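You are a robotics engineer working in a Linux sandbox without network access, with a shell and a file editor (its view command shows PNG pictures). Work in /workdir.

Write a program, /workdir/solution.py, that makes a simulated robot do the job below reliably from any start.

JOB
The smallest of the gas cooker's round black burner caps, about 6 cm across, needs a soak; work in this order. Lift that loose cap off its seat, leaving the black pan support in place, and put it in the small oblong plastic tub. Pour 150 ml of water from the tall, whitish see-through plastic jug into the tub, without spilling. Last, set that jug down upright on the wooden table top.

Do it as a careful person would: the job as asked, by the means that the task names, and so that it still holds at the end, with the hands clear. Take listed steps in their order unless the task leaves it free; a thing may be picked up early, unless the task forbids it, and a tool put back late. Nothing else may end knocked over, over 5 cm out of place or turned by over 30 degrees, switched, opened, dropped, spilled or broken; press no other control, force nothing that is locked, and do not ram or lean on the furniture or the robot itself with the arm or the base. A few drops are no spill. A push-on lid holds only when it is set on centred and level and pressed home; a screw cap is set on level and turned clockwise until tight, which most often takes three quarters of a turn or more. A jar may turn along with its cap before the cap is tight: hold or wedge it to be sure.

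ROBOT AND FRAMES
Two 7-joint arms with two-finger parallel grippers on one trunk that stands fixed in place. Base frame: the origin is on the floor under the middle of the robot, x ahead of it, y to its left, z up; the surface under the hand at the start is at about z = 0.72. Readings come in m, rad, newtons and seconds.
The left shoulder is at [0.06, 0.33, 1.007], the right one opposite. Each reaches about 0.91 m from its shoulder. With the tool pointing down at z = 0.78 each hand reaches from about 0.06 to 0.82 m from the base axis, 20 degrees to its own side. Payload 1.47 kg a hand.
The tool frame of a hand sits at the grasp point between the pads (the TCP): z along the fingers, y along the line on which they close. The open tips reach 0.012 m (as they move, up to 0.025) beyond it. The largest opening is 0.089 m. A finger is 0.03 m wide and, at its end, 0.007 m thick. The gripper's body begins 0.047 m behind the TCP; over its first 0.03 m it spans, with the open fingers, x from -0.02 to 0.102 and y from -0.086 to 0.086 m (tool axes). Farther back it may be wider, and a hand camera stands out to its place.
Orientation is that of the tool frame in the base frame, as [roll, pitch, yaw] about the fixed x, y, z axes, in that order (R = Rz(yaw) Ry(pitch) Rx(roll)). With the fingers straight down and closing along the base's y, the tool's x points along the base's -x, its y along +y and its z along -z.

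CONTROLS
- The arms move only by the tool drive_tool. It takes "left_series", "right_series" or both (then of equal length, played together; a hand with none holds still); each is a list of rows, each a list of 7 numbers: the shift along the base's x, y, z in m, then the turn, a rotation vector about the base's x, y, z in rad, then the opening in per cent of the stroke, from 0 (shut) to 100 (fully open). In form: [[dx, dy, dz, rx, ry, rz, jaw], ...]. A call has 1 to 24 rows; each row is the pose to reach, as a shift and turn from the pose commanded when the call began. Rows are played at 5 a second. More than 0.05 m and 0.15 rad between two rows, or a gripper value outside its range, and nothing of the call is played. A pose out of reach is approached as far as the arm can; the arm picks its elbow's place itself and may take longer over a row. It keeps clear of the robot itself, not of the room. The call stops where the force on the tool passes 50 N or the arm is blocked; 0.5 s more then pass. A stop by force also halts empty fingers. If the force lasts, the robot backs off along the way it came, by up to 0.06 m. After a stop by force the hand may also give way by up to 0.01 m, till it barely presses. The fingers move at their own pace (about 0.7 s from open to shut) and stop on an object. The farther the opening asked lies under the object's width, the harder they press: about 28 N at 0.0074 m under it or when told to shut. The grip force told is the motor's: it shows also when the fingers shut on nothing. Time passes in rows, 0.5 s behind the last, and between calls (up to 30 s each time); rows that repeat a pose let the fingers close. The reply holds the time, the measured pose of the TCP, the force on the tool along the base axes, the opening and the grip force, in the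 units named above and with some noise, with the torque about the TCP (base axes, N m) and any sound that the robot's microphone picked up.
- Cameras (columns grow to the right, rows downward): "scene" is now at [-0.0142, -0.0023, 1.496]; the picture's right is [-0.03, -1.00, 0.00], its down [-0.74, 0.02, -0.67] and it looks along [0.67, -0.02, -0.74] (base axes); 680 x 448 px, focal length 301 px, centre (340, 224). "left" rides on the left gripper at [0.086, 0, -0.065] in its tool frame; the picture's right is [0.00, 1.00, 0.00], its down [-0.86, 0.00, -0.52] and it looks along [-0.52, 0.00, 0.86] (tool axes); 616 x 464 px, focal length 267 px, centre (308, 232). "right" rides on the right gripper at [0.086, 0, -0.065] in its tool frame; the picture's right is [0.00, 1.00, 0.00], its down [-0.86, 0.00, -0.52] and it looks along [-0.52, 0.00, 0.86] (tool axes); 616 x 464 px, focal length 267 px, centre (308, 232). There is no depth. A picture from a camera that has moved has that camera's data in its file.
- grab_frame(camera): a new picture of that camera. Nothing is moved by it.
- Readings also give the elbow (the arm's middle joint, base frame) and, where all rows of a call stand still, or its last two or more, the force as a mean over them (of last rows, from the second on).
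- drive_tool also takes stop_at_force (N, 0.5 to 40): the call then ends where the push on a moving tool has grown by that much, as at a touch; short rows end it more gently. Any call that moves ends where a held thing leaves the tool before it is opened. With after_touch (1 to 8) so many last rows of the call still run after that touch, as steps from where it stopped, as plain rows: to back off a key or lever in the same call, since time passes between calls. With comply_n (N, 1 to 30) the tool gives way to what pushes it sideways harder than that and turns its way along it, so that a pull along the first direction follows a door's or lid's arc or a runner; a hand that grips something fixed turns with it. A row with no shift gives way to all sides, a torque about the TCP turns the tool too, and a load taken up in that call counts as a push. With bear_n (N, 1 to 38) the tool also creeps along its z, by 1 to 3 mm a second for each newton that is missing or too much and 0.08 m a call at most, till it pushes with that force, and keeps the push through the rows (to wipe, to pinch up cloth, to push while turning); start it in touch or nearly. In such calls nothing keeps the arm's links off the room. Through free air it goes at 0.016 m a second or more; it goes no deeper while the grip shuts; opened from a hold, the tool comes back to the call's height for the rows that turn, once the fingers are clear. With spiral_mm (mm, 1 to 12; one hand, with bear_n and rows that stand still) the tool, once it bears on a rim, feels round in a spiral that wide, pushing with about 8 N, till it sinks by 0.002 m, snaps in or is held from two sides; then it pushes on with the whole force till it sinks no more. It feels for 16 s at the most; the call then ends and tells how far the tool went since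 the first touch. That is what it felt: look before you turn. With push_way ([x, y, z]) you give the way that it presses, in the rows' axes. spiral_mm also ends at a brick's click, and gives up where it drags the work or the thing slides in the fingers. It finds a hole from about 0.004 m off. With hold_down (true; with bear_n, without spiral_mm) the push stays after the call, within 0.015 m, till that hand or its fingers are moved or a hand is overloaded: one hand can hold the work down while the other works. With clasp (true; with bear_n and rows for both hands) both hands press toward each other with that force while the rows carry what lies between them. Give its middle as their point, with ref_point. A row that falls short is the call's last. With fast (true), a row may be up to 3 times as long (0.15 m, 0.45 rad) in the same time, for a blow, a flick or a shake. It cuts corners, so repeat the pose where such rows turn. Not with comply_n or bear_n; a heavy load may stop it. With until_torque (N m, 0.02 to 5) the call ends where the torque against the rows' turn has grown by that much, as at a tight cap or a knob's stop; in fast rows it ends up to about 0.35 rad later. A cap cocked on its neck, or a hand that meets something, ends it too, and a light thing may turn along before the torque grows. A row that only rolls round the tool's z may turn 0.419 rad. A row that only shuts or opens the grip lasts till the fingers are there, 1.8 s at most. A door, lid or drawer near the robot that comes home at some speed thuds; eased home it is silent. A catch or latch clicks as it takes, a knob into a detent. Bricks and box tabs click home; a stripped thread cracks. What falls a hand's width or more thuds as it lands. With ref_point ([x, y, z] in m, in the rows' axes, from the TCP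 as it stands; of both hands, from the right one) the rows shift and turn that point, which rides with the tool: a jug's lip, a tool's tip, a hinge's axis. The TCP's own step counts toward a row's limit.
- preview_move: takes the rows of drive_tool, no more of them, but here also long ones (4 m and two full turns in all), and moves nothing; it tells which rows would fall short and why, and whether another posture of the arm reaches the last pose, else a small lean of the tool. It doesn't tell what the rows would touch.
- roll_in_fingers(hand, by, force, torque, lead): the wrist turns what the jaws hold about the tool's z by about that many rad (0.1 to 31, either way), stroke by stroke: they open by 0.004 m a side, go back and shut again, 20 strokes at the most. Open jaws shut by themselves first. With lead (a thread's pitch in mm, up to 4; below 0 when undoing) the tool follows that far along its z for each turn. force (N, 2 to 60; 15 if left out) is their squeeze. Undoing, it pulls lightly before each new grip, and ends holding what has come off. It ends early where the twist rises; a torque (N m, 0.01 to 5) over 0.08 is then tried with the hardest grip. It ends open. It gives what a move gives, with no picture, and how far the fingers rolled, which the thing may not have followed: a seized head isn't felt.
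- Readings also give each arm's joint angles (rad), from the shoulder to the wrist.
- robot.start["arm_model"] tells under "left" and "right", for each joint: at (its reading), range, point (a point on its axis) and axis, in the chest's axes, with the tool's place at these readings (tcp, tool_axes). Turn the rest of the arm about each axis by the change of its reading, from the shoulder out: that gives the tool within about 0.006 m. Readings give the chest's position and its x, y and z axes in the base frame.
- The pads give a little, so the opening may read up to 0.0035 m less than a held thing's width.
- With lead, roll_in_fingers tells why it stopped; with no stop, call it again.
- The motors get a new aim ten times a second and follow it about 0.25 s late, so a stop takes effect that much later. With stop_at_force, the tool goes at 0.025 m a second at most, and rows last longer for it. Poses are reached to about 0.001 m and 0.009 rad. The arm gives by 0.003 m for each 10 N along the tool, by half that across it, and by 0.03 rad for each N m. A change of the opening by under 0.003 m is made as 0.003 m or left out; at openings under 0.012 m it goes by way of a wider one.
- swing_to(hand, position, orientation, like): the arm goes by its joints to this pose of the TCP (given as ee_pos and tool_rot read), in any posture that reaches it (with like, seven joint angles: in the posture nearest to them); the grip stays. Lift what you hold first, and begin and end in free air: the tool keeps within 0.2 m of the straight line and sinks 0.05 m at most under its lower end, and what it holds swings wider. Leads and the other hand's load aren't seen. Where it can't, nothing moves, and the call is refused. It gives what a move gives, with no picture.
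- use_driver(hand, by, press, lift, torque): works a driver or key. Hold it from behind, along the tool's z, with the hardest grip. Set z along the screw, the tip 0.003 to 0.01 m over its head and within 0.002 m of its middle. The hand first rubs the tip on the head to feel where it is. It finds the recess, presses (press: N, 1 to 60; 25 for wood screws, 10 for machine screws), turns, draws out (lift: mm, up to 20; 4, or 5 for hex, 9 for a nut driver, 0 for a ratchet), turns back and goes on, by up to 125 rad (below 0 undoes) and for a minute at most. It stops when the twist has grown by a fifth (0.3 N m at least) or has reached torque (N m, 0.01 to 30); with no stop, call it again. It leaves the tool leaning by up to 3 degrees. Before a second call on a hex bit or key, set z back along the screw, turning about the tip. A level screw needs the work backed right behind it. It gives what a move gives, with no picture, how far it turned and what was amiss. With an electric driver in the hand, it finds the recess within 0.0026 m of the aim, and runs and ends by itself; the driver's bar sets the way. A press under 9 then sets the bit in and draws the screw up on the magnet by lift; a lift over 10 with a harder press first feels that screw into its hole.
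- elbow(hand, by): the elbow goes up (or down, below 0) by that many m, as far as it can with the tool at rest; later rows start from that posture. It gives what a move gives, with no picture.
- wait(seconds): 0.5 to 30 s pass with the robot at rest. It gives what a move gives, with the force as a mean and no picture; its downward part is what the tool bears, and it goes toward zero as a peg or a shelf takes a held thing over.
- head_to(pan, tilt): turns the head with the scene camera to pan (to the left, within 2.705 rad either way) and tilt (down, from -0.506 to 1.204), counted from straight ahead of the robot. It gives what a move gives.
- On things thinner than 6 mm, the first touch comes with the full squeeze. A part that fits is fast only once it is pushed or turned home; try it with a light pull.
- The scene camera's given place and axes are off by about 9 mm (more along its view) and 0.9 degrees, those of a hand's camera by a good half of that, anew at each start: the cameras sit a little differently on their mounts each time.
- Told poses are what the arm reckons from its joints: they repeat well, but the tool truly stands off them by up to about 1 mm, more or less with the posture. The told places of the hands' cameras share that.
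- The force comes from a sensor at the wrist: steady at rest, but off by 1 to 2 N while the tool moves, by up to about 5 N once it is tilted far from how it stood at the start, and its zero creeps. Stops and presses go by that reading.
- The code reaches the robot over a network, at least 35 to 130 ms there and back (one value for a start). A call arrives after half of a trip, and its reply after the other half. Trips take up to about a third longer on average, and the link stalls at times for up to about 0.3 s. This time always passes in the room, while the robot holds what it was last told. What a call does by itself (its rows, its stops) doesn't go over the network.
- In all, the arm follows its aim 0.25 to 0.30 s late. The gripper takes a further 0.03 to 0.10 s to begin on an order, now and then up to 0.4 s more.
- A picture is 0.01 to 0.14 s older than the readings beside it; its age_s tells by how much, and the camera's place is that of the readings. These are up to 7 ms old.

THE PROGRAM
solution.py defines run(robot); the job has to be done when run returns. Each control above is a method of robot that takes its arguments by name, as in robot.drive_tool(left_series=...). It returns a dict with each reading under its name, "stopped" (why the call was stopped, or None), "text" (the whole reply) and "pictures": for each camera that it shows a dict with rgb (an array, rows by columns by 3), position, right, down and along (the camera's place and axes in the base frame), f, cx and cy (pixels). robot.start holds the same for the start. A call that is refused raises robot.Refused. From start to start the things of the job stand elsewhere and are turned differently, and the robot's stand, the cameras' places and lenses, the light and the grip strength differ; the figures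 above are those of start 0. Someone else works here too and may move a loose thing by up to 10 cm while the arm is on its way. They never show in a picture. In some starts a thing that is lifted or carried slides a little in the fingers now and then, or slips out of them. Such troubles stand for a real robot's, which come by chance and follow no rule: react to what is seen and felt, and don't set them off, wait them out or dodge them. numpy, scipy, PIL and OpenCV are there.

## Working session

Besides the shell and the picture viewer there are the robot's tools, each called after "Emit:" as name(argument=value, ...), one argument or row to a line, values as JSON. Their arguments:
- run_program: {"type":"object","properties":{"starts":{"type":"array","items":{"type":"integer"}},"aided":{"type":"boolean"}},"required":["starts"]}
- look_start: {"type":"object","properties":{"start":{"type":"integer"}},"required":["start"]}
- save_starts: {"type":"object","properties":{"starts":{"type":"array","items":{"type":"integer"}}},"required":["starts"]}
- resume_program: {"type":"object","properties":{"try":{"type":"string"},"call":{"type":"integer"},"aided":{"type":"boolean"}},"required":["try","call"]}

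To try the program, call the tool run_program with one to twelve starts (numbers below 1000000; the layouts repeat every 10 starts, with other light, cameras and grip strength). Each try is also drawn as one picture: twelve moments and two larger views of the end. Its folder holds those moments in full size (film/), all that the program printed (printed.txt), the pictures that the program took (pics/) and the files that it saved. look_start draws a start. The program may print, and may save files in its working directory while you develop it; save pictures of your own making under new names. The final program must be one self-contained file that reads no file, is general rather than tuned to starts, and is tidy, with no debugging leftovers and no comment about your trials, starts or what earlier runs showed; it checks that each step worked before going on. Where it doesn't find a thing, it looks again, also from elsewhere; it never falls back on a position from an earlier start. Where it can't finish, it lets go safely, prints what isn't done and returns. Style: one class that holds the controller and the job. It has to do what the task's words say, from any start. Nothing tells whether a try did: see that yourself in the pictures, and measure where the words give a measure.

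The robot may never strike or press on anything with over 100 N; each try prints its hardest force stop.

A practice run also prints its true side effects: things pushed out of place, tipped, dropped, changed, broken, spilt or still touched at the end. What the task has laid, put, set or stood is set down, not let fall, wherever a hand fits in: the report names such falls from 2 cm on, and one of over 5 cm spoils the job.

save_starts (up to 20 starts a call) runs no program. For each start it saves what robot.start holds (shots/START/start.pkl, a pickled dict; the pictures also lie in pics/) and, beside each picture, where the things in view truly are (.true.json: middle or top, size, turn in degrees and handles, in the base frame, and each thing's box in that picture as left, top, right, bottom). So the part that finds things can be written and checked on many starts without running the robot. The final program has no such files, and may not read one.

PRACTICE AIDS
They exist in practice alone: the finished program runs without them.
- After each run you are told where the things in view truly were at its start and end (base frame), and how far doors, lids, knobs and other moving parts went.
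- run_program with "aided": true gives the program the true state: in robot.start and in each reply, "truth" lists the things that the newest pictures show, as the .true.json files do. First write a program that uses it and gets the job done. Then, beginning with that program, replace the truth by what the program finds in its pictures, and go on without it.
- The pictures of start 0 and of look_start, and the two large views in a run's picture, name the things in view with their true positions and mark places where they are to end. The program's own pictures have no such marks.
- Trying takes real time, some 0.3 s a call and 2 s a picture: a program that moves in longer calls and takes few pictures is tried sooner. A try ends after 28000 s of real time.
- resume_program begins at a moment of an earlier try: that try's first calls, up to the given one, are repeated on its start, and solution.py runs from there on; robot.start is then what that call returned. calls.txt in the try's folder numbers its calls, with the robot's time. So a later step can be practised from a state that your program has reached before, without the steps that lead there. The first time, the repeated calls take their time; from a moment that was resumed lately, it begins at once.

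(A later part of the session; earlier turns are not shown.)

```bash
cd /workdir && wc -l dev/core.py && sed -n 1,420p dev/core.py
```

```text
1225 dev/core.py
"""Puts the cooker's smallest burner cap in the tub, pours 150 ml on it and stands the jug on the table.

Things are located by fitting their known shapes to the edges in the pictures. The water is measured
by its line inside the jug, before and after each pour; the wrist's force sensor is the cross-check.
Lengths are in m, angles in rad, volumes in ml, and poses are 4 x 4 matrices in the base frame.
"""
from contextlib import suppress

import cv2
import numpy as np
from scipy.spatial.transform import Rotation

UP = np.array([0.0, 0.0, 1.0])


# ---------------------------------------------------------------------------------------- geometry

def wrap(angle, period=2 * np.pi):
    return (angle + period / 2) % period - period / 2


def turn(vector):
    return Rotation.from_rotvec(np.array(vector, float)).as_matrix()


def turn_of(axes):
    return Rotation.from_matrix(axes).as_rotvec()


def pose(place=(0, 0, 0), axes=np.eye(3)):
    m = np.eye(4)
    m[:3, :3], m[:3, 3] = axes, place
    return m


def upright(place, yaw=0.0, tilt=0.0):
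    """The pose of a thing that faces along yaw and is tipped forward by tilt."""
    return pose(place, turn([0, 0, yaw]) @ turn([0, tilt, 0]))


def yaw_of(m):
    return float(np.arctan2(-m[0, 1], m[1, 1]))


def tilt_of(m):
    return float(np.arctan2(-m[2, 0], m[2, 2]))


def raised(m, by):
    return pose(by * UP) @ m


def at_height(m, z):
    return raised(m, z - m[2, 3])


def apart(a, b):
    """The level distance between two poses."""
    return float(np.linalg.norm(a[:2, 3] - b[:2, 3]))


def moved(m, points):
    return np.asarray(points, float) @ m[:3, :3].T + m[:3, 3]


def between(a, b, step, angle):
    """Poses that lead from a to b in steps no longer than those given."""
    shift, spin = b[:3, 3] - a[:3, 3], turn_of(b[:3, :3] @ a[:3, :3].T)
    n = int(max(np.linalg.norm(shift) / step, np.linalg.norm(spin) / angle)) + 1
    return [pose(a[:3, 3] + shift * k / n, turn(spin * k / n) @ a[:3, :3]) for k in range(1, n + 1)]


def ring(radius, z, n=48):
    a = np.linspace(0, 2 * np.pi, n, endpoint=False)
    return np.c_[radius * np.cos(a), radius * np.sin(a), np.full(n, z)]


def rod(a, b, radius):
    ball = np.vstack([ring(radius, 0, 12), ring(0.7 * radius, 0.7 * radius, 6), ring(0.7 * radius, -0.7 * radius, 6)])
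    return np.vstack([ball + a, ball + b])


def box(xs, ys, zs):
    return np.stack(np.meshgrid(xs, ys, zs, indexing="ij"), -1).reshape(-1, 3).astype(float)


def grid(reach, step):
    return box(*(np.arange(-round(r / step), round(r / step) + 1) * step for r in reach))


def oblong(half_x, half_y, corner, z):
    arc = ring(corner, z, 24)
    return arc + np.sign(arc + [1e-9, 1e-9, 0]) * [half_x - corner, half_y - corner, 0]


# ------------------------------------------------------------------------------------------ shapes
# A shape is a list of convex parts, the colour channel in which it stands out, and whether it is
# lighter (1) or darker (-1) than its surroundings. Its origin is the middle of its underside.

JUG_TAPER = 0.0436


def jug_radius(z):
    return 0.05255 + JUG_TAPER * z


def jug_parts():
    """Body, spout (along x) and the handle, which is open at its lower end."""
    body = np.vstack([ring(0.0495, 0.002, 72)] + [ring(jug_radius(z), z, 72) for z in (0.006, 0.212)])
    spout = np.vstack([box([0.081], [-0.002, 0.002], [0.212]), box([0.046], [-0.041, 0.041], [0.212]),
                       [[0.0605, 0, 0.186]]])
    outer = [(-0.1049, 0.0528), (-0.1087, 0.168), (-0.1067, 0.1785), (-0.101, 0.187), (-0.0925, 0.1925),
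             (-0.0824, 0.1948), (-0.058, 0.1948)]
    inner = [(-0.0945, 0.0528), (-0.0982, 0.168), (-0.097, 0.174), (-0.0935, 0.1795), (-0.0885, 0.183),
             (-0.0824, 0.1845), (-0.058, 0.1845)]
    cuts = [np.vstack([box([x], [-0.00875, 0.00875], [z]) for x, z in pair]) for pair in zip(outer, inner)]
    return [body, spout] + [np.vstack(pair) for pair in zip(cuts, cuts[1:])]


def finger_advance(opening):
    """How much farther the fingers reach than when they are wide open."""
    return float(np.sqrt(0.055 ** 2 - (opening / 2 - 0.009) ** 2) - 0.042)


def finger_boxes(opening, sizes):
    """Boxes on both fingers in the tool frame, each given by half width, span from the pad, span in z."""
    return [box([-x, x], side * (opening / 2 + np.array(ys)), np.array(zs) + finger_advance(opening))
            for side in (-1, 1) for x, ys, zs in sizes]


FINGER = [(0.01355, (0, 0.0009), (-0.026, 0.0115)), (0.016, (0.0009, 0.00715), (-0.028, 0.0108)),
          (0.00765, (0.0009, 0.0143), (-0.028, 0.0018))]
FINGER_WITH_LINKS = [(0.0175, (-0.001, 0.0105), (-0.05, 0.0135)), (0.017, (0, 0.019), (-0.06, -0.025)),
                     (0.013, (0.005, 0.058), (-0.07, -0.046))]
HAND_OUTLINE = np.vstack([oblong(0.04, 0.086, 0.02, 0), box([0.07, 0.105], [-0.025, 0.025], [0])])

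CAP_RADIUS, TUB_HEIGHT = 0.0322, 0.042
CAP = dict(parts=[np.vstack([ring(CAP_RADIUS, 0.002), ring(CAP_RADIUS - 0.001, 0.008), ring(0.017, 0.011)])],
           name="cap", channel="red", polarity=-1)
TUB = dict(parts=[np.vstack([oblong(0.0606, 0.088, 0.0236, TUB_HEIGHT), oblong(0.0606, 0.088, 0.0236, 0.040),
                             oblong(0.045, 0.071, 0.0166, 0.001)])], name="tub", channel="blue", polarity=1)
JUG = dict(parts=jug_parts(), name="jug", channel="blue", polarity=1)
JUG_BODY, JUG_HANDLE = dict(JUG, parts=JUG["parts"][:1]), dict(JUG, parts=JUG["parts"][2:])
JUG_SKIN = np.vstack([ring(jug_radius(z), z, 24) for z in np.linspace(0, 0.212, 22)] + JUG["parts"][1:])
JUG_LIP = np.array([0.081, 0.0, 0.212])
HANDLE_WIDTH = 0.0156               # as the shut fingers read it
JUG_CREST = (0.0567, 0.190)         # x and z of the ridge that the water crosses into the spout
HANDLE_GRIP = pose([-0.102, 0.008, 0.153], np.array([[0, -1, 0], [0, 0, -1], [1, 0, 0]]))

# The pan support, measured from the small burner's seat: four prongs, and a frame with a rounded corner.
PRONGS = [((-0.051, -0.012), (-0.095, -0.012)), ((0.051, -0.012), (0.137, -0.012)),
          ((0, 0.04), (0, 0.123)), ((0, -0.063), (0, -0.113))]
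FRAME = [(-0.095, 0.123), (-0.095, -0.014), (-0.088, -0.051), (-0.069, -0.082), (-0.036, -0.105), (0, -0.113),
         (0.137, -0.113), (0.137, 0.123)]
BARS = np.array([[(*a, 0.019), (*b, 0.019)] for a, b in PRONGS]
                + [[(*a, 0), (*b, 0)] for a, b in zip(FRAME, FRAME[1:] + FRAME[:1])])
BAR_RADIUS = 0.005
SUPPORT = dict(parts=[rod(a, b, BAR_RADIUS) for a, b in BARS], name="pan support", channel="red", polarity=-1)


def toward_roomy_gap(x, y):
    """The next place on the way round the burner, under the prongs, to where fingers fit beside the cap."""
    bearing = (np.arctan2(y, x) + 0.2) % (2 * np.pi) - 0.2
    bearing += np.clip(2.31 - bearing, -0.7, 0.7)
    return 0.074 * np.array([np.cos(bearing), np.sin(bearing), 0])


def water(tilt, x, z):
    """What the tipped jug holds when the surface passes through its point (x, 0, z)."""
    layers = np.arange(0.0031, 0.212, 0.0002)
    radius = jug_radius(layers) - 0.002
    edge = np.clip((x + (layers - z) / np.tan(max(tilt, 0.005))) / radius, -1, 1)
    return float((radius ** 2 * (np.arccos(edge) - edge * np.sqrt(1 - edge ** 2))).sum() * 0.0002 * 1e6)


TILTS = np.radians(np.arange(5.0, 90.0, 0.5))
CAPACITIES = np.array([water(tilt, *JUG_CREST) for tilt in TILTS])


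def capacity(tilt):
    return float(np.interp(tilt, TILTS, CAPACITIES))


def brim_tilt(volume):
    """The tilt at which this much water is about to run out."""
    return float(np.interp(-volume, -CAPACITIES, TILTS))


# ------------------------------------------------------------------------------------------ vision

def camera_pose(picture):
    axes = np.column_stack([picture[k] for k in ("right", "down", "along")])
    return pose(picture["position"], Rotation.from_matrix(axes).as_matrix())


def project(view, points):
    q = (np.asarray(points, float) - view["pose"][:3, 3]) @ view["pose"][:3, :3]
    return q[..., :2] / np.maximum(q[..., 2:], 1e-3) * view["f"] + view["centre"]


def sample(image, uv):
    """The picture at the pixels uv, an array of rows by columns by 2; zero outside it."""
    return cv2.remap(image, np.clip(uv, -9, 9999).astype(np.float32), None, cv2.INTER_LINEAR)


def paint(view, image, points, value):
    """Fills what the hull of the points covers in the picture."""
    if ((points - view["pose"][:3, 3]) @ view["pose"][:3, 2]).max() > 0:
        hull = cv2.convexHull(np.clip(project(view, points), -5000, 5000).astype(np.int32))
        cv2.fillConvexPoly(image, hull, value)


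def outline(view, shape, at, spacing):
    """Points on the silhouette of a shape, in its own frame, and their outward normals in the picture."""
    hulls = []
    for part in shape["parts"]:
        uv = project(view, moved(at, part))
        order = cv2.convexHull(uv.astype(np.float32), returnPoints=False)[:, 0]
        hulls.append((part[order], uv[order], np.roll(uv[order], -1, 0) - uv[order]))
    points, normals = [], []
    for k, (corners, _, sides) in enumerate(hulls):
        length = np.linalg.norm(sides, axis=1) + 1e-9
        ends = np.cumsum(length)
        along = np.linspace(0, ends[-1], int(min(ends[-1] / spacing, 1200)) + 4, endpoint=False)
        i = np.searchsorted(ends, along, side="right")
        share = ((along - ends[i]) / length[i] + 1)[:, None]
        p = corners[i] * (1 - share) + corners[(i + 1) % len(corners)] * share
        n = sides[i, ::-1] * [1, -1] / length[i, None]
        beyond = project(view, moved(at, p)) + n
        bare = np.ones(len(p), bool)
        for _, uv, edges in hulls[:k] + hulls[k + 1:]:
            out = edges[:, ::-1] * [1, -1]
            bare &= (beyond @ out.T > (uv * out).sum(1)).any(1)
        points.append(p[bare])
        normals.append(n[bare])
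    return np.vstack(points), np.vstack(normals)


def contrast(view, shape, at, shifts, gap):
    """For each shift of a shape: how well its outline parts light from dark, from -1 to 1."""
    pixels = max(1.5, gap * view["f"] / np.linalg.norm(at[:3, 3] - view["pose"][:3, 3]))
    p, n = outline(view, shape, at, 1.5 * pixels)
    uv = project(view, moved(at, p) + shifts[:, None])
    image = view[shape["channel"]]
    step = (sample(image, uv - pixels * n) - sample(image, uv + pixels * n)) * shape["polarity"]
    return (np.clip(step / 40, -1, 1) * sample(view["clear"], uv)).mean(1)


def search(views, shape, guesses, reach, step):
    """The pose with the best contrast on a grid round the guesses, the nearer of equals, and that contrast."""
    for shifts, gap in ((grid(reach, step), 0.7 * step), (grid(np.minimum(reach, step), step / 3), 0.35 * step)):
        scores = np.array([np.mean([contrast(view, shape, at, shifts, gap) for view in views], 0) for at in guesses])
        i, k = np.unravel_index(np.argmax(scores - 0.2 * np.linalg.norm(shifts, axis=1)), scores.shape)
        guesses = [pose(shifts[k]) @ guesses[i]]
    return guesses[0], float(scores[i, k])


def find_edges(image, uv, normals, reach, polarity):
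    """The offset along each normal to the best edge within reach, and that edge's strength."""
    steps = np.arange(-reach - 1.0, reach + 1.01, 0.5)
    line = uv[:, None] + steps[:, None] * normals[:, None]
    tangent = (normals[:, ::-1] * [1, -1])[:, None]
    profile = sum(sample(image, line + k * tangent) for k in (-1.5, 0, 1.5)) / 3
    slope = (profile[:, :-2] - profile[:, 2:]) * polarity
    peak = (slope[:, 1:-1] >= slope[:, :-2]) & (slope[:, 1:-1] >= slope[:, 2:])
    merit = np.sqrt(np.maximum(slope[:, 1:-1], 0)) * peak * np.exp(-0.5 * (steps[2:-2] / reach) ** 2)
    k = merit.argmax(1) + 1
    a, b, c = (slope[np.arange(len(uv)), k + d] for d in (-1, 0, 1))
    fine = np.clip(0.5 * (a - c) / np.minimum(a - 2 * b + c, -1e-6), -0.5, 0.5)
    return steps[k + 1] + 0.5 * fine, np.where(merit.max(1) > 0, b, 0)


def fit(views, shape, guess, spread, pivot=(0, 0, 0), reach=8.0):
    """Moves a shape until its outline lies on edges. Gives its pose and the share that does.

    spread tells how far the guess may be off, along and about the shape's axes through the pivot.
    """
    def placed(x):
        axes = turn(x[3:] * spread[3:])
        return guess @ pose(x[:3] * spread[:3] + pivot - axes @ pivot, axes)

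    x = np.zeros(6)
    for pixels in np.maximum(np.round(np.geomspace(reach, 1.5, 8)), 2):
        at, nudged = placed(x), [placed(x + 0.01 * e) for e in np.eye(6)]
        found, shown = [], 0.0
        for view in views:
            p, n = outline(view, shape, at, 3.0)
            uv = project(view, moved(at, p))
            seen = sample(view["clear"], uv[None])[0] > 0.99
            shown = max(shown, seen.mean() / 0.25, seen.sum() / 100)
            if seen.sum() > 10:
                p, n, uv = p[seen], n[seen], uv[seen]
                rates = [((project(view, moved(m, p)) - uv) * n).sum(1) * 100 for m in nudged]
                found.append(np.c_[(*find_edges(view[shape["channel"]], uv, n, pixels, shape["polarity"]), *rates)])
        if not found:
            return guess, 0.0
        found = np.vstack(found)
        offset, strength, rate = found[:, 0], found[:, 1], found[:, 2:]
        trust = np.clip((strength - 1.5) / 6, 0, 1) / (0.5 * pixels) ** 2
        step = np.zeros(6)
        for scale in (1.0, 0.6, 0.4, 0.3, 0.3):
            weight = trust / (1 + ((offset - rate @ step) / (scale * pixels)) ** 2) ** 2
            step = np.linalg.solve(rate.T @ (rate * weight[:, None]) + np.eye(6), rate.T @ (weight * offset) - x)
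        x += step
    on_edge = (np.abs(offset - rate @ step) < 1.0) & (strength > 3)
    return placed(x), float(on_edge.mean() * min(shown, 1))


def best_fit(views, shape, guesses, *arguments, **options):
    return max((fit(views, shape, guess, *arguments, **options) for guess in guesses), key=lambda result: result[1])


def water_in_view(view, jug, least, most):
    """The water in the jug, within the limits, by the thin dark line where it meets the far wall; or None."""
    levels, inset, up = np.arange(-0.02, 0.16, 0.0002)[:, None], 0.0043, jug[2, :3]
    away = (jug[:3, 3] - view["pose"][:3, 3]) @ jug[:3, :3]
    angles = np.arctan2(away[1], away[0]) + np.linspace(-0.7, 1.4, 81)
    slope = -(up[0] * np.cos(angles) + up[1] * np.sin(angles)) / up[2]
    z = (levels + (jug_radius(0) - inset) * slope) / (1 - JUG_TAPER * slope)
    radius = jug_radius(z) - inset
    uv = project(view, moved(jug, np.stack([radius * np.cos(angles), radius * np.sin(angles), z], -1)))
    grey = view["rgb"].mean(2)
    strip = sample(grey, uv)
    wall = cv2.erode(np.float32(grey > 0.8 * np.percentile(strip, 80)), np.ones((9, 9), np.uint8), borderValue=0)
    clear = (cv2.erode(sample(wall, uv), np.ones((21, 1), np.uint8)) > 0.99) & (z > 0.005)
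    dip = cv2.GaussianBlur(strip, (1, 41), 8) - cv2.GaussianBlur(strip, (1, 11), 2)
    score = (np.clip(dip, -1, 3) * clear).sum(1) / np.maximum(clear.sum(1), 30)
    volumes = np.array([water(np.arccos(up[2]), 0.0, level) for level in levels[:, 0]])
    score[(volumes < least) | (volumes > most)] = 0
    return float(volumes[score.argmax()]) if score.max() > 0.45 else None


# ----------------------------------------------------------------------------------------- the job

TABLE = 0.72                        # nominal heights, from which the searches set out
HOB, SEAT, FRAME_TOP, PRONG_TOP = TABLE + np.array([0.086, 0.105, 0.111, 0.13])
HEAD = (0.1, 0.92)                  # pan and tilt that show the whole worktop
WORKTOP = np.array([0.5, 0.15, 0.0])
CELL = 0.005
CELLS = box(np.arange(0.1, 0.8, CELL), np.arange(-0.6, 0.9, CELL), [TABLE]).reshape(140, 300, 3)

HANDS = ("left", "right")
SHOULDER = {"left": np.array([0.06, 0.33, 1.007]), "right": np.array([0.06, -0.33, 1.007])}
REACH_DOWN = 0.705                  # from the shoulder, with the tool pointing straight down
ALL_ROUND = np.radians(np.arange(-180, 180, 10))
FINGERS_DOWN = np.diag([1.0, -1.0, -1.0])
CAP_YAW = -np.pi / 4                # the fingers close between the prongs, the hand's flat side to the jug
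ASIDE = upright([0.46, 0.50, 0.87], 0.2, 0.15)  # where the jug waits while the right hand works near it
PARK = {"left": ASIDE @ HANDLE_GRIP, "right": pose([0.36, -0.36, 1.03], turn([0, 0, -np.pi / 2]) @ FINGERS_DOWN)}
PARK_POSTURE = {"left": [0.95, -1.1, -1.7, 2.05, 0.35, 1.6, -1.7], "right": [-0.3, -0.6, 0.15, 2.4, 0.1, 1.35, 1.35]}
OPEN, ROUND_CAP, CLOSE_TO_CAP, ROUND_HANDLE, SHUT = 100.0, 92.0, 83.0, 35.0, 0.0
STROKE = 0.0889

WANTED = 150.0
CARRY_TILT, READ_TILT = np.radians([8.0, 35.0])
FLOW_TIME = 2.7                     # s in which the water above the crest falls to 1 / e
EMPTY_JUG = 175.0                   # its weight in ml of water


class CapSoaker:
    """The controller and the job."""

    def __init__(self, robot):
        self.robot = robot
        self.state = robot.start
        self.troubles = (RuntimeError, robot.Refused)
        self.jaw = {"left": OPEN, "right": OPEN}
        pictures = robot.start["pictures"]
        self.told_mount = {hand: np.linalg.inv(self.tool(hand)) @ camera_pose(pictures[hand]) for hand in HANDS}
        self.mount = dict(self.told_mount, scene=np.eye(4))
        self.brightest = {hand: self.view(hand, pictures[hand])["red"] for hand in HANDS}
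        self.tub = self.jug = self.cap = None
        self.burner = None          # the cap's seat, turned like the pan support
        self.room_map = None        # over the table's cells: the distance to what is not bare wood
        self.table_red = None       # over the same cells: how light they were at first
        self.cap_hand = None        # the hand that holds the cap
        self.cap_fell = False       # whether it has just slipped out of that hand
        self.jug_in_hand = None     # the jug's pose in the left tool's frame while it is held
        self.unladen = None         # the left wrist's reading without it
        self.volume = None          # what the jug held at the last reading
        self.expected = None        # what it should hold now, by the flow law
        self.line_seen = False      # whether the volume rests on the water's line, not on weight alone
        self.tare = None            # what the wrist bears besides the water during a reading
        self.poured = 0.0
        self.crest_error = 0.0      # rad by which the jug pours later than its shape suggests

    def run(self):
        steps = [("looking over the table", self.survey),
                 ("putting the cap in the tub", self.cap_into_tub),
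                 ("pouring 150 ml into the tub", self.pour),
                 ("standing the jug on the table", self.finish)]
        for k, (name, step) in enumerate(steps):
            if not self.attempt(name, step):
                for release in (self.put_cap_down, self.stand_jug, self.clear_view):
                    self.attempt("letting go", release, tries=3)
                print("Not done: " + "; ".join(name for name, _ in steps[k:]) + ".")
                return
        print(f"Done: the cap soaks in {self.poured:.0f} ml and the jug stands on the table.")

    def attempt(self, name, step, tries=15):
        """Runs a step until it works. Each step begins by looking at how things stand."""
        for _ in range(tries):
            try:
                step()
                return True
            except self.troubles as trouble:
                print(f"Trouble in {name}: {trouble}")
        return False

    # ------------------------------------------------------------------------------------ moving

    def call(self, control, **arguments):
        self.state = getattr(self.robot, control)(**arguments)
        return self.state

    def tool(self, hand):
        axes = Rotation.from_euler("xyz", self.state[hand + "_tool_rot"]).as_matrix()
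        return pose(self.state[hand + "_ee_pos"], axes)

    def opening(self, hand):
```

```bash
cd /workdir && sed -n 420,830p dev/core.py
```

```text
    def opening(self, hand):
        return float(np.clip(self.state[hand + "_opening"], 0, STROKE))

    def load(self):
        """The weight on the left hand at rest, in ml of water, including the sensor's offset."""
        return -self.call("wait", seconds=1.5)["left_mean force"][2] * 1000 / 9.81

    def rows(self, hand, start, poses):
        return [[*map(float, m[:3, 3] - start[:3, 3]), *map(float, turn_of(m[:3, :3] @ start[:3, :3].T)),
                 self.jaw[hand]] for m in poses]

    def play(self, hand, poses, **options):
        """Drives through poses, one a row. Gives the reason if the arm was stopped."""
        start = self.tool(hand)
        size = int(np.ceil(len(poses) / np.ceil(len(poses) / 18)))
        for k in range(0, len(poses), size):
            part = poses[k:k + size]
            if self.call("drive_tool", **{hand + "_series": self.rows(hand, start, part)}, **options)["stopped"]:
                return self.state["stopped"]
            start = part[-1]
        return None

    def path(self, hand, targets, step, angle):
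        poses = [self.tool(hand)]
        for target in targets:
            poses += between(poses[-1], target, step, angle)
        return poses[1:]

    def move(self, hand, *targets, step=0.04, angle=0.13):
        """Goes through free air by way of the targets, and checks that the last one was reached."""
        for _ in range(2):
            stopped = self.play(hand, self.path(hand, targets, step, angle) + [targets[-1]])
            if stopped:
                raise RuntimeError(f"the {hand} arm was stopped: {stopped}")
            miss = np.linalg.inv(self.tool(hand)) @ targets[-1]
            if np.linalg.norm(miss[:3, 3]) < 0.006 and np.linalg.norm(turn_of(miss[:3, :3])) < 0.04:
                return
            targets = targets[-1:]
        raise RuntimeError(f"the {hand} hand fell short of its aim")

    def feel(self, hand, target, step=0.002, force=2.5):
        """Creeps toward a pose and tells whether something was touched on the way."""
        return self.play(hand, self.path(hand, [target], step, 0.02), stop_at_force=force) is not None

    def grip(self, hand, jaw):
        self.jaw[hand] = jaw
        self.call("drive_tool", **{hand + "_series": [[0, 0, 0, 0, 0, 0, jaw]]})

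    def roll_toward(self, hand, target):
        """Rolls the tool in place to face like the target, the way round that its last joint allows."""
        here = self.tool(hand)
        spin = Rotation.from_matrix(here[:3, :3].T @ target[:3, :3]).as_quat()
        joint = self.state[hand + "_joint angles"][6] * (1 if hand == "right" else -1)
        joint += wrap(self.bearing(hand, target) - self.bearing(hand, here))
        angle = wrap(2 * np.arctan2(spin[2], spin[3]))
        if abs(joint + angle) > 3.2:
            angle -= np.copysign(2 * np.pi, joint + angle)
        while abs(angle) > 0.3:
            part, here = np.clip(angle, -2.8, 2.8), self.tool(hand)
            stopped = self.play(hand, between(here, here @ pose(axes=turn([0, 0, part])), 1.0, 0.36))
            if stopped:
                raise RuntimeError(f"the {hand} wrist was stopped: {stopped}")
            angle -= part

    def reaches(self, hand, *targets):
        """Asks the arm whether it can go through these poses from where it is."""
        poses = self.path(hand, targets, 1.0, 1.0)
        reply = self.robot.preview_move(**{hand + "_series": self.rows(hand, self.tool(hand), poses)})
        return "fall short" not in reply["text"]

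    @staticmethod
    def bearing(hand, at):
        x, y, _ = at[:3, 3] - SHOULDER[hand]
        return float(np.arctan2(y, x))

    @staticmethod
    def stretch(hand, at):
        return apart(at, pose(SHOULDER[hand]))

    def from_above(self, hand, place, yaw):
        """The tool pose that points down at a place, leaning outward as little as the reach demands."""
        at = pose(place)
        lean = np.clip((self.stretch(hand, at) - REACH_DOWN) / 0.25, 0, 0.4)
        bearing = self.bearing(hand, at)
        leaning = turn(lean * np.array([np.sin(bearing), -np.cos(bearing), 0]))
        return pose(place, leaning @ turn([0, 0, yaw]) @ FINGERS_DOWN)

    def park(self, hand):
        """Takes an empty hand to where it hides nothing and its camera overlooks the table."""
        here, goal = self.tool(hand), PARK[hand]
        if np.allclose(here, goal, atol=0.02) and self.jaw[hand] == OPEN:
            return
        if here[2, 2] < -0.8:
            up = at_height(here, max(here[2, 3], SEAT + 0.07))
            back = pose([min(0.42 - up[0, 3], 0), 0, 0]) @ up
            self.move(hand, up, back, pose([*goal[:2, 3], max(here[2, 3], goal[2, 3])], here[:3, :3]))
        else:
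            self.move(hand, here @ pose([0, 0, -0.07]), goal)
        self.grip(hand, OPEN)
        orientation = Rotation.from_matrix(goal[:3, :3]).as_euler("xyz")
        self.call("swing_to", hand=hand, position=goal[:3, 3].tolist(), orientation=orientation.tolist(),
                  like=PARK_POSTURE[hand])

    # ----------------------------------------------------------------------------------- looking

    def view(self, camera, picture):
        rgb = cv2.GaussianBlur(np.asarray(picture["rgb"], np.float32), (0, 0), 0.7)
        clear = np.zeros(rgb.shape[:2], np.float32)
        clear[4:-4, 4:-4] = 1
        carrier = camera_pose(picture) if camera == "scene" else self.tool(camera)
        return dict(pose=carrier @ self.mount[camera], f=picture["f"],
                    centre=np.array([picture["cx"], picture["cy"]]) - 0.5,
                    rgb=rgb, red=rgb[..., 0].copy(), blue=rgb[..., 2].copy(), clear=clear)

    def picture(self, camera):
        return self.robot.grab_frame(camera=camera)["pictures"][camera]

    def look(self, camera):
        """A new view, in which the robot's own parts and what it holds are marked as hiding what lies behind."""
        view, hiding = self.view(camera, self.picture(camera)), []
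        for hand in HANDS:
            tool = self.tool(hand)
            if hand == camera:
                parts = finger_boxes(self.opening(hand), FINGER_WITH_LINKS) + [box([0, 0.03], [-0.09, 0.09], [-0.047])]
            else:
                parts = [box([-0.02, 0.03], [-0.07, 0.07], [-0.09, 0.01])]
                joints = [SHOULDER[hand], self.state[hand + "_elbow"], *moved(tool, [[0, 0, -0.27], [0, 0, -0.09]])]
                hiding += [rod(a, b, 0.06) for a, b in zip(joints, joints[1:])]
            hiding += [moved(tool, part) for part in parts + [ring(0.038, 0.011)] * (hand == self.cap_hand)]
        for points in hiding:
            paint(view, view["clear"], points, 0)
        return view

    def calibrate(self, hand):
        """Finds how a hand's camera sits on its mount from where it sees the open fingers.

        The brightest pixels of all its pictures so far show the fingers against a light background.
        """
        fingers = dict(parts=finger_boxes(self.opening(hand), FINGER), channel="red", polarity=-1)
        view, told = self.view(hand, self.picture(hand)), self.told_mount[hand]
        self.brightest[hand] = np.maximum(self.brightest[hand], view["red"])
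        view.update(pose=told, red=self.brightest[hand])
        guesses = [search([view], fingers, [pose(z * UP)], [0.014, 0.012, 0.004], 0.002)[0]
                   for z in np.linspace(-0.018, 0.018, 7)]
        spread = np.array([0.004] * 3 + [0.006] * 3)
        seen, share = best_fit([view], fingers, guesses, spread, told[:3, 3])
        if share < 0.5:
            self.move(hand, pose([0.04, 0, 0.03]) @ self.tool(hand) @ pose(axes=turn([0, 0, 0.4])))
            self.brightest[hand] = np.maximum(self.brightest[hand], self.view(hand, self.picture(hand))["red"])
            raise RuntimeError(f"the {hand} camera does not show the fingers clearly")
        self.mount[hand] = np.linalg.inv(seen) @ told

    def survey(self):
        """Clears the view, calibrates the cameras, and finds the tub, the bare table and the jug."""
        self.call("head_to", pan=HEAD[0], tilt=HEAD[1])
        for hand in HANDS:
            self.park(hand)
            self.calibrate(hand)
        self.mount["scene"] = np.eye(4)
        scene, rough = self.sight_tub(TABLE, 0.02)
        self.tub = self.refine_tub([self.look("left"), self.look("right")], at_height(rough, TABLE), 0.04)
        if self.tub is None:
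            raise RuntimeError("the hand cameras do not see the tub")
        self.mount["scene"] = pose((self.tub[:3, 3] - rough[:3, 3]) @ scene["pose"][:3, :3])
        self.map_table()
        self.jug = self.sight_jug()

    def overlook(self):
        self.call("head_to", pan=HEAD[0], tilt=HEAD[1])
        return self.look("scene")

    def sight(self, shape, guesses, reach, height_doubt=1e-4):
        """Looks for a shape round the guesses with the scene camera, turning the head if need be."""
        spread = np.array([0.01, 0.01, height_doubt, 1e-4, 1e-4, 0.15])
        for pan, tilt in ((None, None), (0.45, 0.85), (-0.25, 0.85), HEAD):
            if pan is not None:
                self.call("head_to", pan=pan, tilt=tilt)
            view, best, merit = self.look("scene"), None, 0.5
            for guess in guesses:
                near, score = search([view], shape, [guess], [*reach, 0], 0.008 if shape is CAP else 0.012)
                found, share = fit([view], shape, near, spread, reach=4)
                if score * share > merit:
                    best, merit = found, score * share
            if best is not None:
                return view, best
        raise RuntimeError(f"the scene camera does not show the {shape['name']}")

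    def sight_tub(self, height, doubt=1e-4):
        guesses = [upright(WORKTOP + height * UP, k * np.pi / 12) for k in range(12)]
        return self.sight(TUB, guesses, (0.33, 0.55), doubt)

    def refine_tub(self, views, guess, reach):
        """The tub's pose from a search round a guess, or None."""
        turned = [upright(guess[:3, 3], yaw_of(guess) + k * np.pi / 12) for k in range(-2, 3)]
        near = [search([view], TUB, turned, [reach, reach, 0], 0.01)[0] for view in views]
        tub, share = best_fit(views, TUB, near + [guess], np.array([0.01, 0.01, 0.0005, 1e-4, 1e-4, 0.15]), reach=10)
        return tub if share > 0.5 else None

    def find_tub(self):
        """Looks for the tub anew and tells whether it still stands where it stood."""
        views = [self.look(camera) for camera in ("scene", self.cap_hand or "right")]
        if self.jug_in_hand is not None:
            for view in views:
                paint(view, view["clear"], moved(self.held_jug(), JUG["parts"][0]), 0)
        tub = self.refine_tub(views, self.tub, 0.13)
        if tub is None:
            tub = self.sight_tub(self.tub[2, 3])[1]
        still = apart(tub, self.tub) < 0.015 and abs(wrap(yaw_of(tub) - yaw_of(self.tub), np.pi)) < 0.12
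        seen_from_near = apart(views[1]["pose"], tub) < 0.15
        if seen_from_near or not still:
            self.tub = tub
        return still

    def sight_jug(self):
        """The standing jug's rough pose. Its handle is taken to face the robot until a hand looks."""
        guesses = [pose(WORKTOP + z * UP) for z in (FRAME_TOP, self.tub[2, 3])]
        return self.sight(JUG_BODY, guesses, (0.33, 0.55))[1]

    def follow_jug(self):
        """Looks for the standing jug anew. While an arm hides it, the place where it was last seen holds."""
        if self.jug_in_hand is None:
            with suppress(RuntimeError):
                self.jug = self.sight_jug()

    def sight_cap(self):
        """The cap's rough pose. Once moved, it is a new dark patch on the table or else lies by its burner."""
        if self.burner is None:
            return self.sight(CAP, [at_height(self.jug, z) for z in (SEAT, self.tub[2, 3])], (0.25, 0.25))[1]
        scene = self.overlook()
        uv = project(scene, CELLS)
        table = cv2.dilate(self.room_map, np.ones((17, 17), np.uint8)) > 0
        dark = table & (sample(scene["clear"], uv) > 0.5) & (sample(scene["red"], uv) < 0.55 * self.table_red)
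        patch = cv2.GaussianBlur(np.float32(dark), (0, 0), 0.02 / CELL)
        cell = np.unravel_index(patch.argmax(), patch.shape)
        return pose([*CELLS[cell][:2], self.tub[2, 3]] if patch[cell] > 0.2 else self.burner[:3, 3])

    def map_table(self):
        """Marks the cells that have the colour of the wood in front of the robot, and those under the tub."""
        scene = self.overlook()
        uv = project(scene, CELLS)
        self.table_red = sample(scene["red"] * scene["clear"], uv)
        colour = np.log(sample(cv2.medianBlur(scene["rgb"], 5), uv) + 8)
        clear = sample(scene["clear"], uv) > 0.5
        distance = np.linalg.norm(CELLS[..., :2] - self.tub[:2, 3], axis=-1)
        in_front = (np.abs(CELLS - [0.38, 0.15, TABLE]) < [0.12, 0.3, 1]).all(-1)
        tint = colour - np.median(colour[clear & in_front & (distance > 0.11)], 0)
        red, green, blue = np.moveaxis(tint, -1, 0)
        wood = clear & (np.abs(red - green) < 0.09) & (np.abs(blue - green) < 0.16) & (green > -0.6)
        under_tub = np.zeros_like(scene["clear"])
        paint(scene, under_tub, moved(self.tub, TUB["parts"][0] * [1.25, 1.2, 1]), 1)
        wood = cv2.medianBlur((wood | (sample(under_tub, uv) > 0.5)).astype(np.uint8), 5)
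        wood[[0, -1]] = wood[:, [0, -1]] = 0
        wood = cv2.morphologyEx(wood, cv2.MORPH_OPEN, np.ones((9, 9), np.uint8))
        regions = cv2.connectedComponents(wood, connectivity=4)[1]
        table = regions == regions.flat[distance.argmin()]
        self.room_map = cv2.distanceTransform(table.astype(np.uint8), cv2.DIST_L2, 5) * CELL

    def room(self, points):
        """The least distance from any of the points, seen from above, to what is not bare table."""
        return float(sample(self.room_map, (points[None, :, 1::-1] - CELLS[0, 0, 1::-1]) / CELL).min())

    def bare_spot(self, near, radius):
        """The place on the table nearest to a wish with so much room, away from the job's loose things."""
        room = self.room_map
        for thing, margin, gone in ((self.tub, 0.11, False), (self.jug, 0.18, self.jug_in_hand is not None),
                                    (self.cap, 0.15, self.cap_hand is not None or apart(self.cap, self.tub) < 0.06)):
            if not gone:
                room = np.minimum(room, np.linalg.norm(CELLS[..., :2] - thing[:2, 3], axis=-1) - margin)
        cost = np.linalg.norm(CELLS[..., :2] - near, axis=-1) + 20 * np.maximum(radius - room, 0)
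        cell = np.unravel_index(cost.argmin(), cost.shape)
        if room[cell] < 0.7 * radius:
            raise RuntimeError("there is no free place on the table")
        return np.array([*CELLS[cell][:2], self.tub[2, 3]])

    # ----------------------------------------------------------------------------------- the cap

    def cap_into_tub(self):
        """Ends when the cap is seen in the tub. One that fell in is taken again and laid down properly."""
        for _ in range(3):
            if self.cap_hand and not self.holds_cap():
                self.cap_hand, self.cap_fell = None, True
            if self.cap_hand is None:
                self.clear_view()
                self.find_tub()
                if not self.cap_fell and self.cap_in_tub():
                    return
                self.cap, self.cap_fell = self.sight_cap(), False
                self.take_cap()
            self.deliver_cap()
        raise RuntimeError("the cap is not in the tub")

    def clear_view(self):
        self.park("right")
        if self.jug_in_hand is None:
            self.park("left")

    def holds_cap(self):
        return abs(self.opening(self.cap_hand) - 2 * CAP_RADIUS) < 0.008

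    def cap_in_tub(self):
        """Whether the scene camera shows the cap on the tub's floor."""
        view = self.look("scene")
        cap, score = search([view], CAP, [raised(self.tub, 0.003)], [0.06, 0.06, 0], 0.006)
        x, y, _ = moved(np.linalg.inv(self.tub), cap[:3, 3])
        return score > 0.6 and abs(x) < 0.03 and abs(y) < 0.055

    def clear_jug_from(self, hand, poses, margin=0.025):
        """Lifts the jug aside, if the right hand would pass too near it on its way through the poses."""
        if hand == "right" and self.jug_in_hand is None:
            way = [m for a, b in zip(poses, poses[1:]) for m in between(a, b, 0.02, 0.3)]
            points = np.vstack([moved(m, HAND_OUTLINE) for m in way])[:, :2]
            body, handle = moved(self.jug, [[0, 0, 0], [-0.1, 0, 0]])[:, :2]
            if min(np.linalg.norm(points - body, axis=1).min() - 0.062,
                   np.linalg.norm(points - handle, axis=1).min() - 0.03) < margin:
                self.take_jug()
        if self.jug_in_hand is not None and apart(self.held_jug(), ASIDE) > 0.02:
            self.carry_jug(ASIDE)

    def take_cap(self):
        """Finds the cap from near, wherever it lies, grips it by its rim and lifts it clear of the cooker."""
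        hand = "right"
        if self.on_table() and self.stretch("left", self.cap) < REACH_DOWN - 0.03 and apart(self.cap, self.jug) > 0.22:
            if max(self.stretch("right", self.tub), self.stretch("right", self.cap)) > REACH_DOWN:
                hand = "left"
                self.put_jug_back()
                self.move(hand, self.from_above(hand, PARK[hand][:3, 3], -np.pi / 2))
        self.approach_cap(hand)
        for _ in range(20):
            before = self.cap
            self.hover(hand)
            self.refine_cap(self.look(hand), 0.05)
            if apart(self.cap, before) < 0.006:
                if self.on_table() or self.yaw_among_bars() is not None:
                    self.close_on_cap(hand)
                    return
                self.slide_cap(hand)
        raise RuntimeError("the fingers find no room round the cap")

    def on_table(self):
        return self.cap[2, 3] < HOB - 0.025

    def seated(self):
        return not self.on_table() and (self.burner is None or apart(self.cap, self.burner) < 0.012)

    def floor_height(self):
        """The height of what a dropped cap lies on."""
        return self.tub[2, 3] if self.on_table() else HOB

    def bars_from(self, at):
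        """How far off the z axis of a pose, along its x and y, the bars and the bare burner's edge are."""
        points = np.linspace(BARS[:, 0], BARS[:, 1], 60).reshape(-1, 3)
        if not self.seated():
            points = np.vstack([points, ring(0.022, 0)])
        return np.abs(moved(np.linalg.inv(at) @ self.burner, points)[:, :2])

    def yaw_among_bars(self):
        """The yaw with which the cap can be gripped and lifted without touching the pan support, or None."""
        def room(yaw):
            beyond = np.abs(self.bars_from(upright(self.cap[:3, 3], yaw)) - [0, 0.045]) - [0.016, 0.008]
            return np.linalg.norm(np.maximum(beyond, 0), axis=1).min() - BAR_RADIUS

        best = max(np.radians(np.arange(-120, 60, 3)), key=lambda a: min(room(a), 0.008) - 0.004 * abs(a - CAP_YAW))
        free = np.linalg.norm(self.bars_from(self.cap), axis=1).min() > CAP_RADIUS + BAR_RADIUS - 0.001
        return best if self.seated() or (free and room(best) > 0.002 and self.cap[2, 3] < HOB + 0.007) else None

    def tub_in_way(self, yaw):
        """How far the tub's wall reaches into the room that the fingers need beside the cap."""
        fingers = moved(upright(self.cap[:3, 3], yaw), box([-0.016, 0, 0.016], [-0.056, -0.04, 0.04, 0.056], [0]))
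        beyond = np.abs(moved(np.linalg.inv(self.tub), fingers)[:, :2]) - TUB["parts"][0].max(0)[:2]
        return max(0.02 - np.abs(beyond.max(1) + 0.004).min(), 0)

    def grasp_pose(self, hand):
        """The tool pose at the cap's underside in which the fingers have most room."""
        if self.on_table():
            yaw = self.roomy_yaw(hand, self.cap, ALL_ROUND, [5 * self.tub_in_way(yaw) for yaw in ALL_ROUND])
        else:
            yaw = None if self.burner is None else self.yaw_among_bars()
        return self.from_above(hand, self.cap[:3, 3], CAP_YAW if yaw is None else yaw)

    def approach_cap(self, hand):
        """Brings the hand over the cap from the robot's side, and looks at it and at the pan support."""
        over = raised(self.grasp_pose(hand), 0.07)
        first_look = pose([-0.015, -0.04 if hand == "right" else 0.02, 0.04]) @ over
        self.follow_jug()
        gate = pose([min(over[0, 3], self.jug[0, 3] - 0.23), first_look[1, 3], SEAT + 0.13], over[:3, :3])
        self.clear_jug_from(hand, [gate, first_look, over])
        self.roll_toward(hand, over)
        self.move(hand, gate, first_look)
        view = self.look(hand)
        self.refine_cap(view, 0.11)
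        if self.burner is None and not self.on_table():
            turned = [upright(self.cap[:3, 3], yaw) for yaw in np.radians(np.arange(-45, 46, 3))]
            self.burner = search([view], SUPPORT, turned, [0, 0, 0], 0.004)[0]

    def refine_cap(self, view, reach):
        """Fits the cap in a hand camera's view. Once dropped, it may lie aslant or stand on its edge."""
        if self.on_table() and apart(self.cap, self.tub) > 0.06:
            paint(view, view["clear"], moved(self.tub, TUB["parts"][0]), 0)
        elif not self.on_table() and self.burner is not None:
            for bar in SUPPORT["parts"]:
                paint(view, view["clear"], moved(self.burner, bar), 0)
        heights = [self.floor_height()] if self.on_table() else [HOB, SEAT, SEAT + 0.012]
        flat = [at_height(self.cap, z) for z in heights]
        cases = [(flat, 0.01, 0), (flat, 0.15, 0.04)]
        for bases, tilt in ((flat[:2], 0.4), (flat[:1], 0.9), (flat[:1], np.pi / 2)):
            lying = [upright(CAP_RADIUS * np.sin(tilt) * UP, yaw, tilt) for yaw in ALL_ROUND[::2]]
            cases.append(([base @ m for base in bases for m in lying], 0.2, 0.04 + 0.1 * np.sin(tilt)))
        best, merit = None, 0.4
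        for guesses, slant, handicap in cases:
            found = sorted((search([view], CAP, [m], [reach, reach, 0], 0.005) for m in guesses), key=lambda r: -r[1])
            for near, _ in found[:5]:
```

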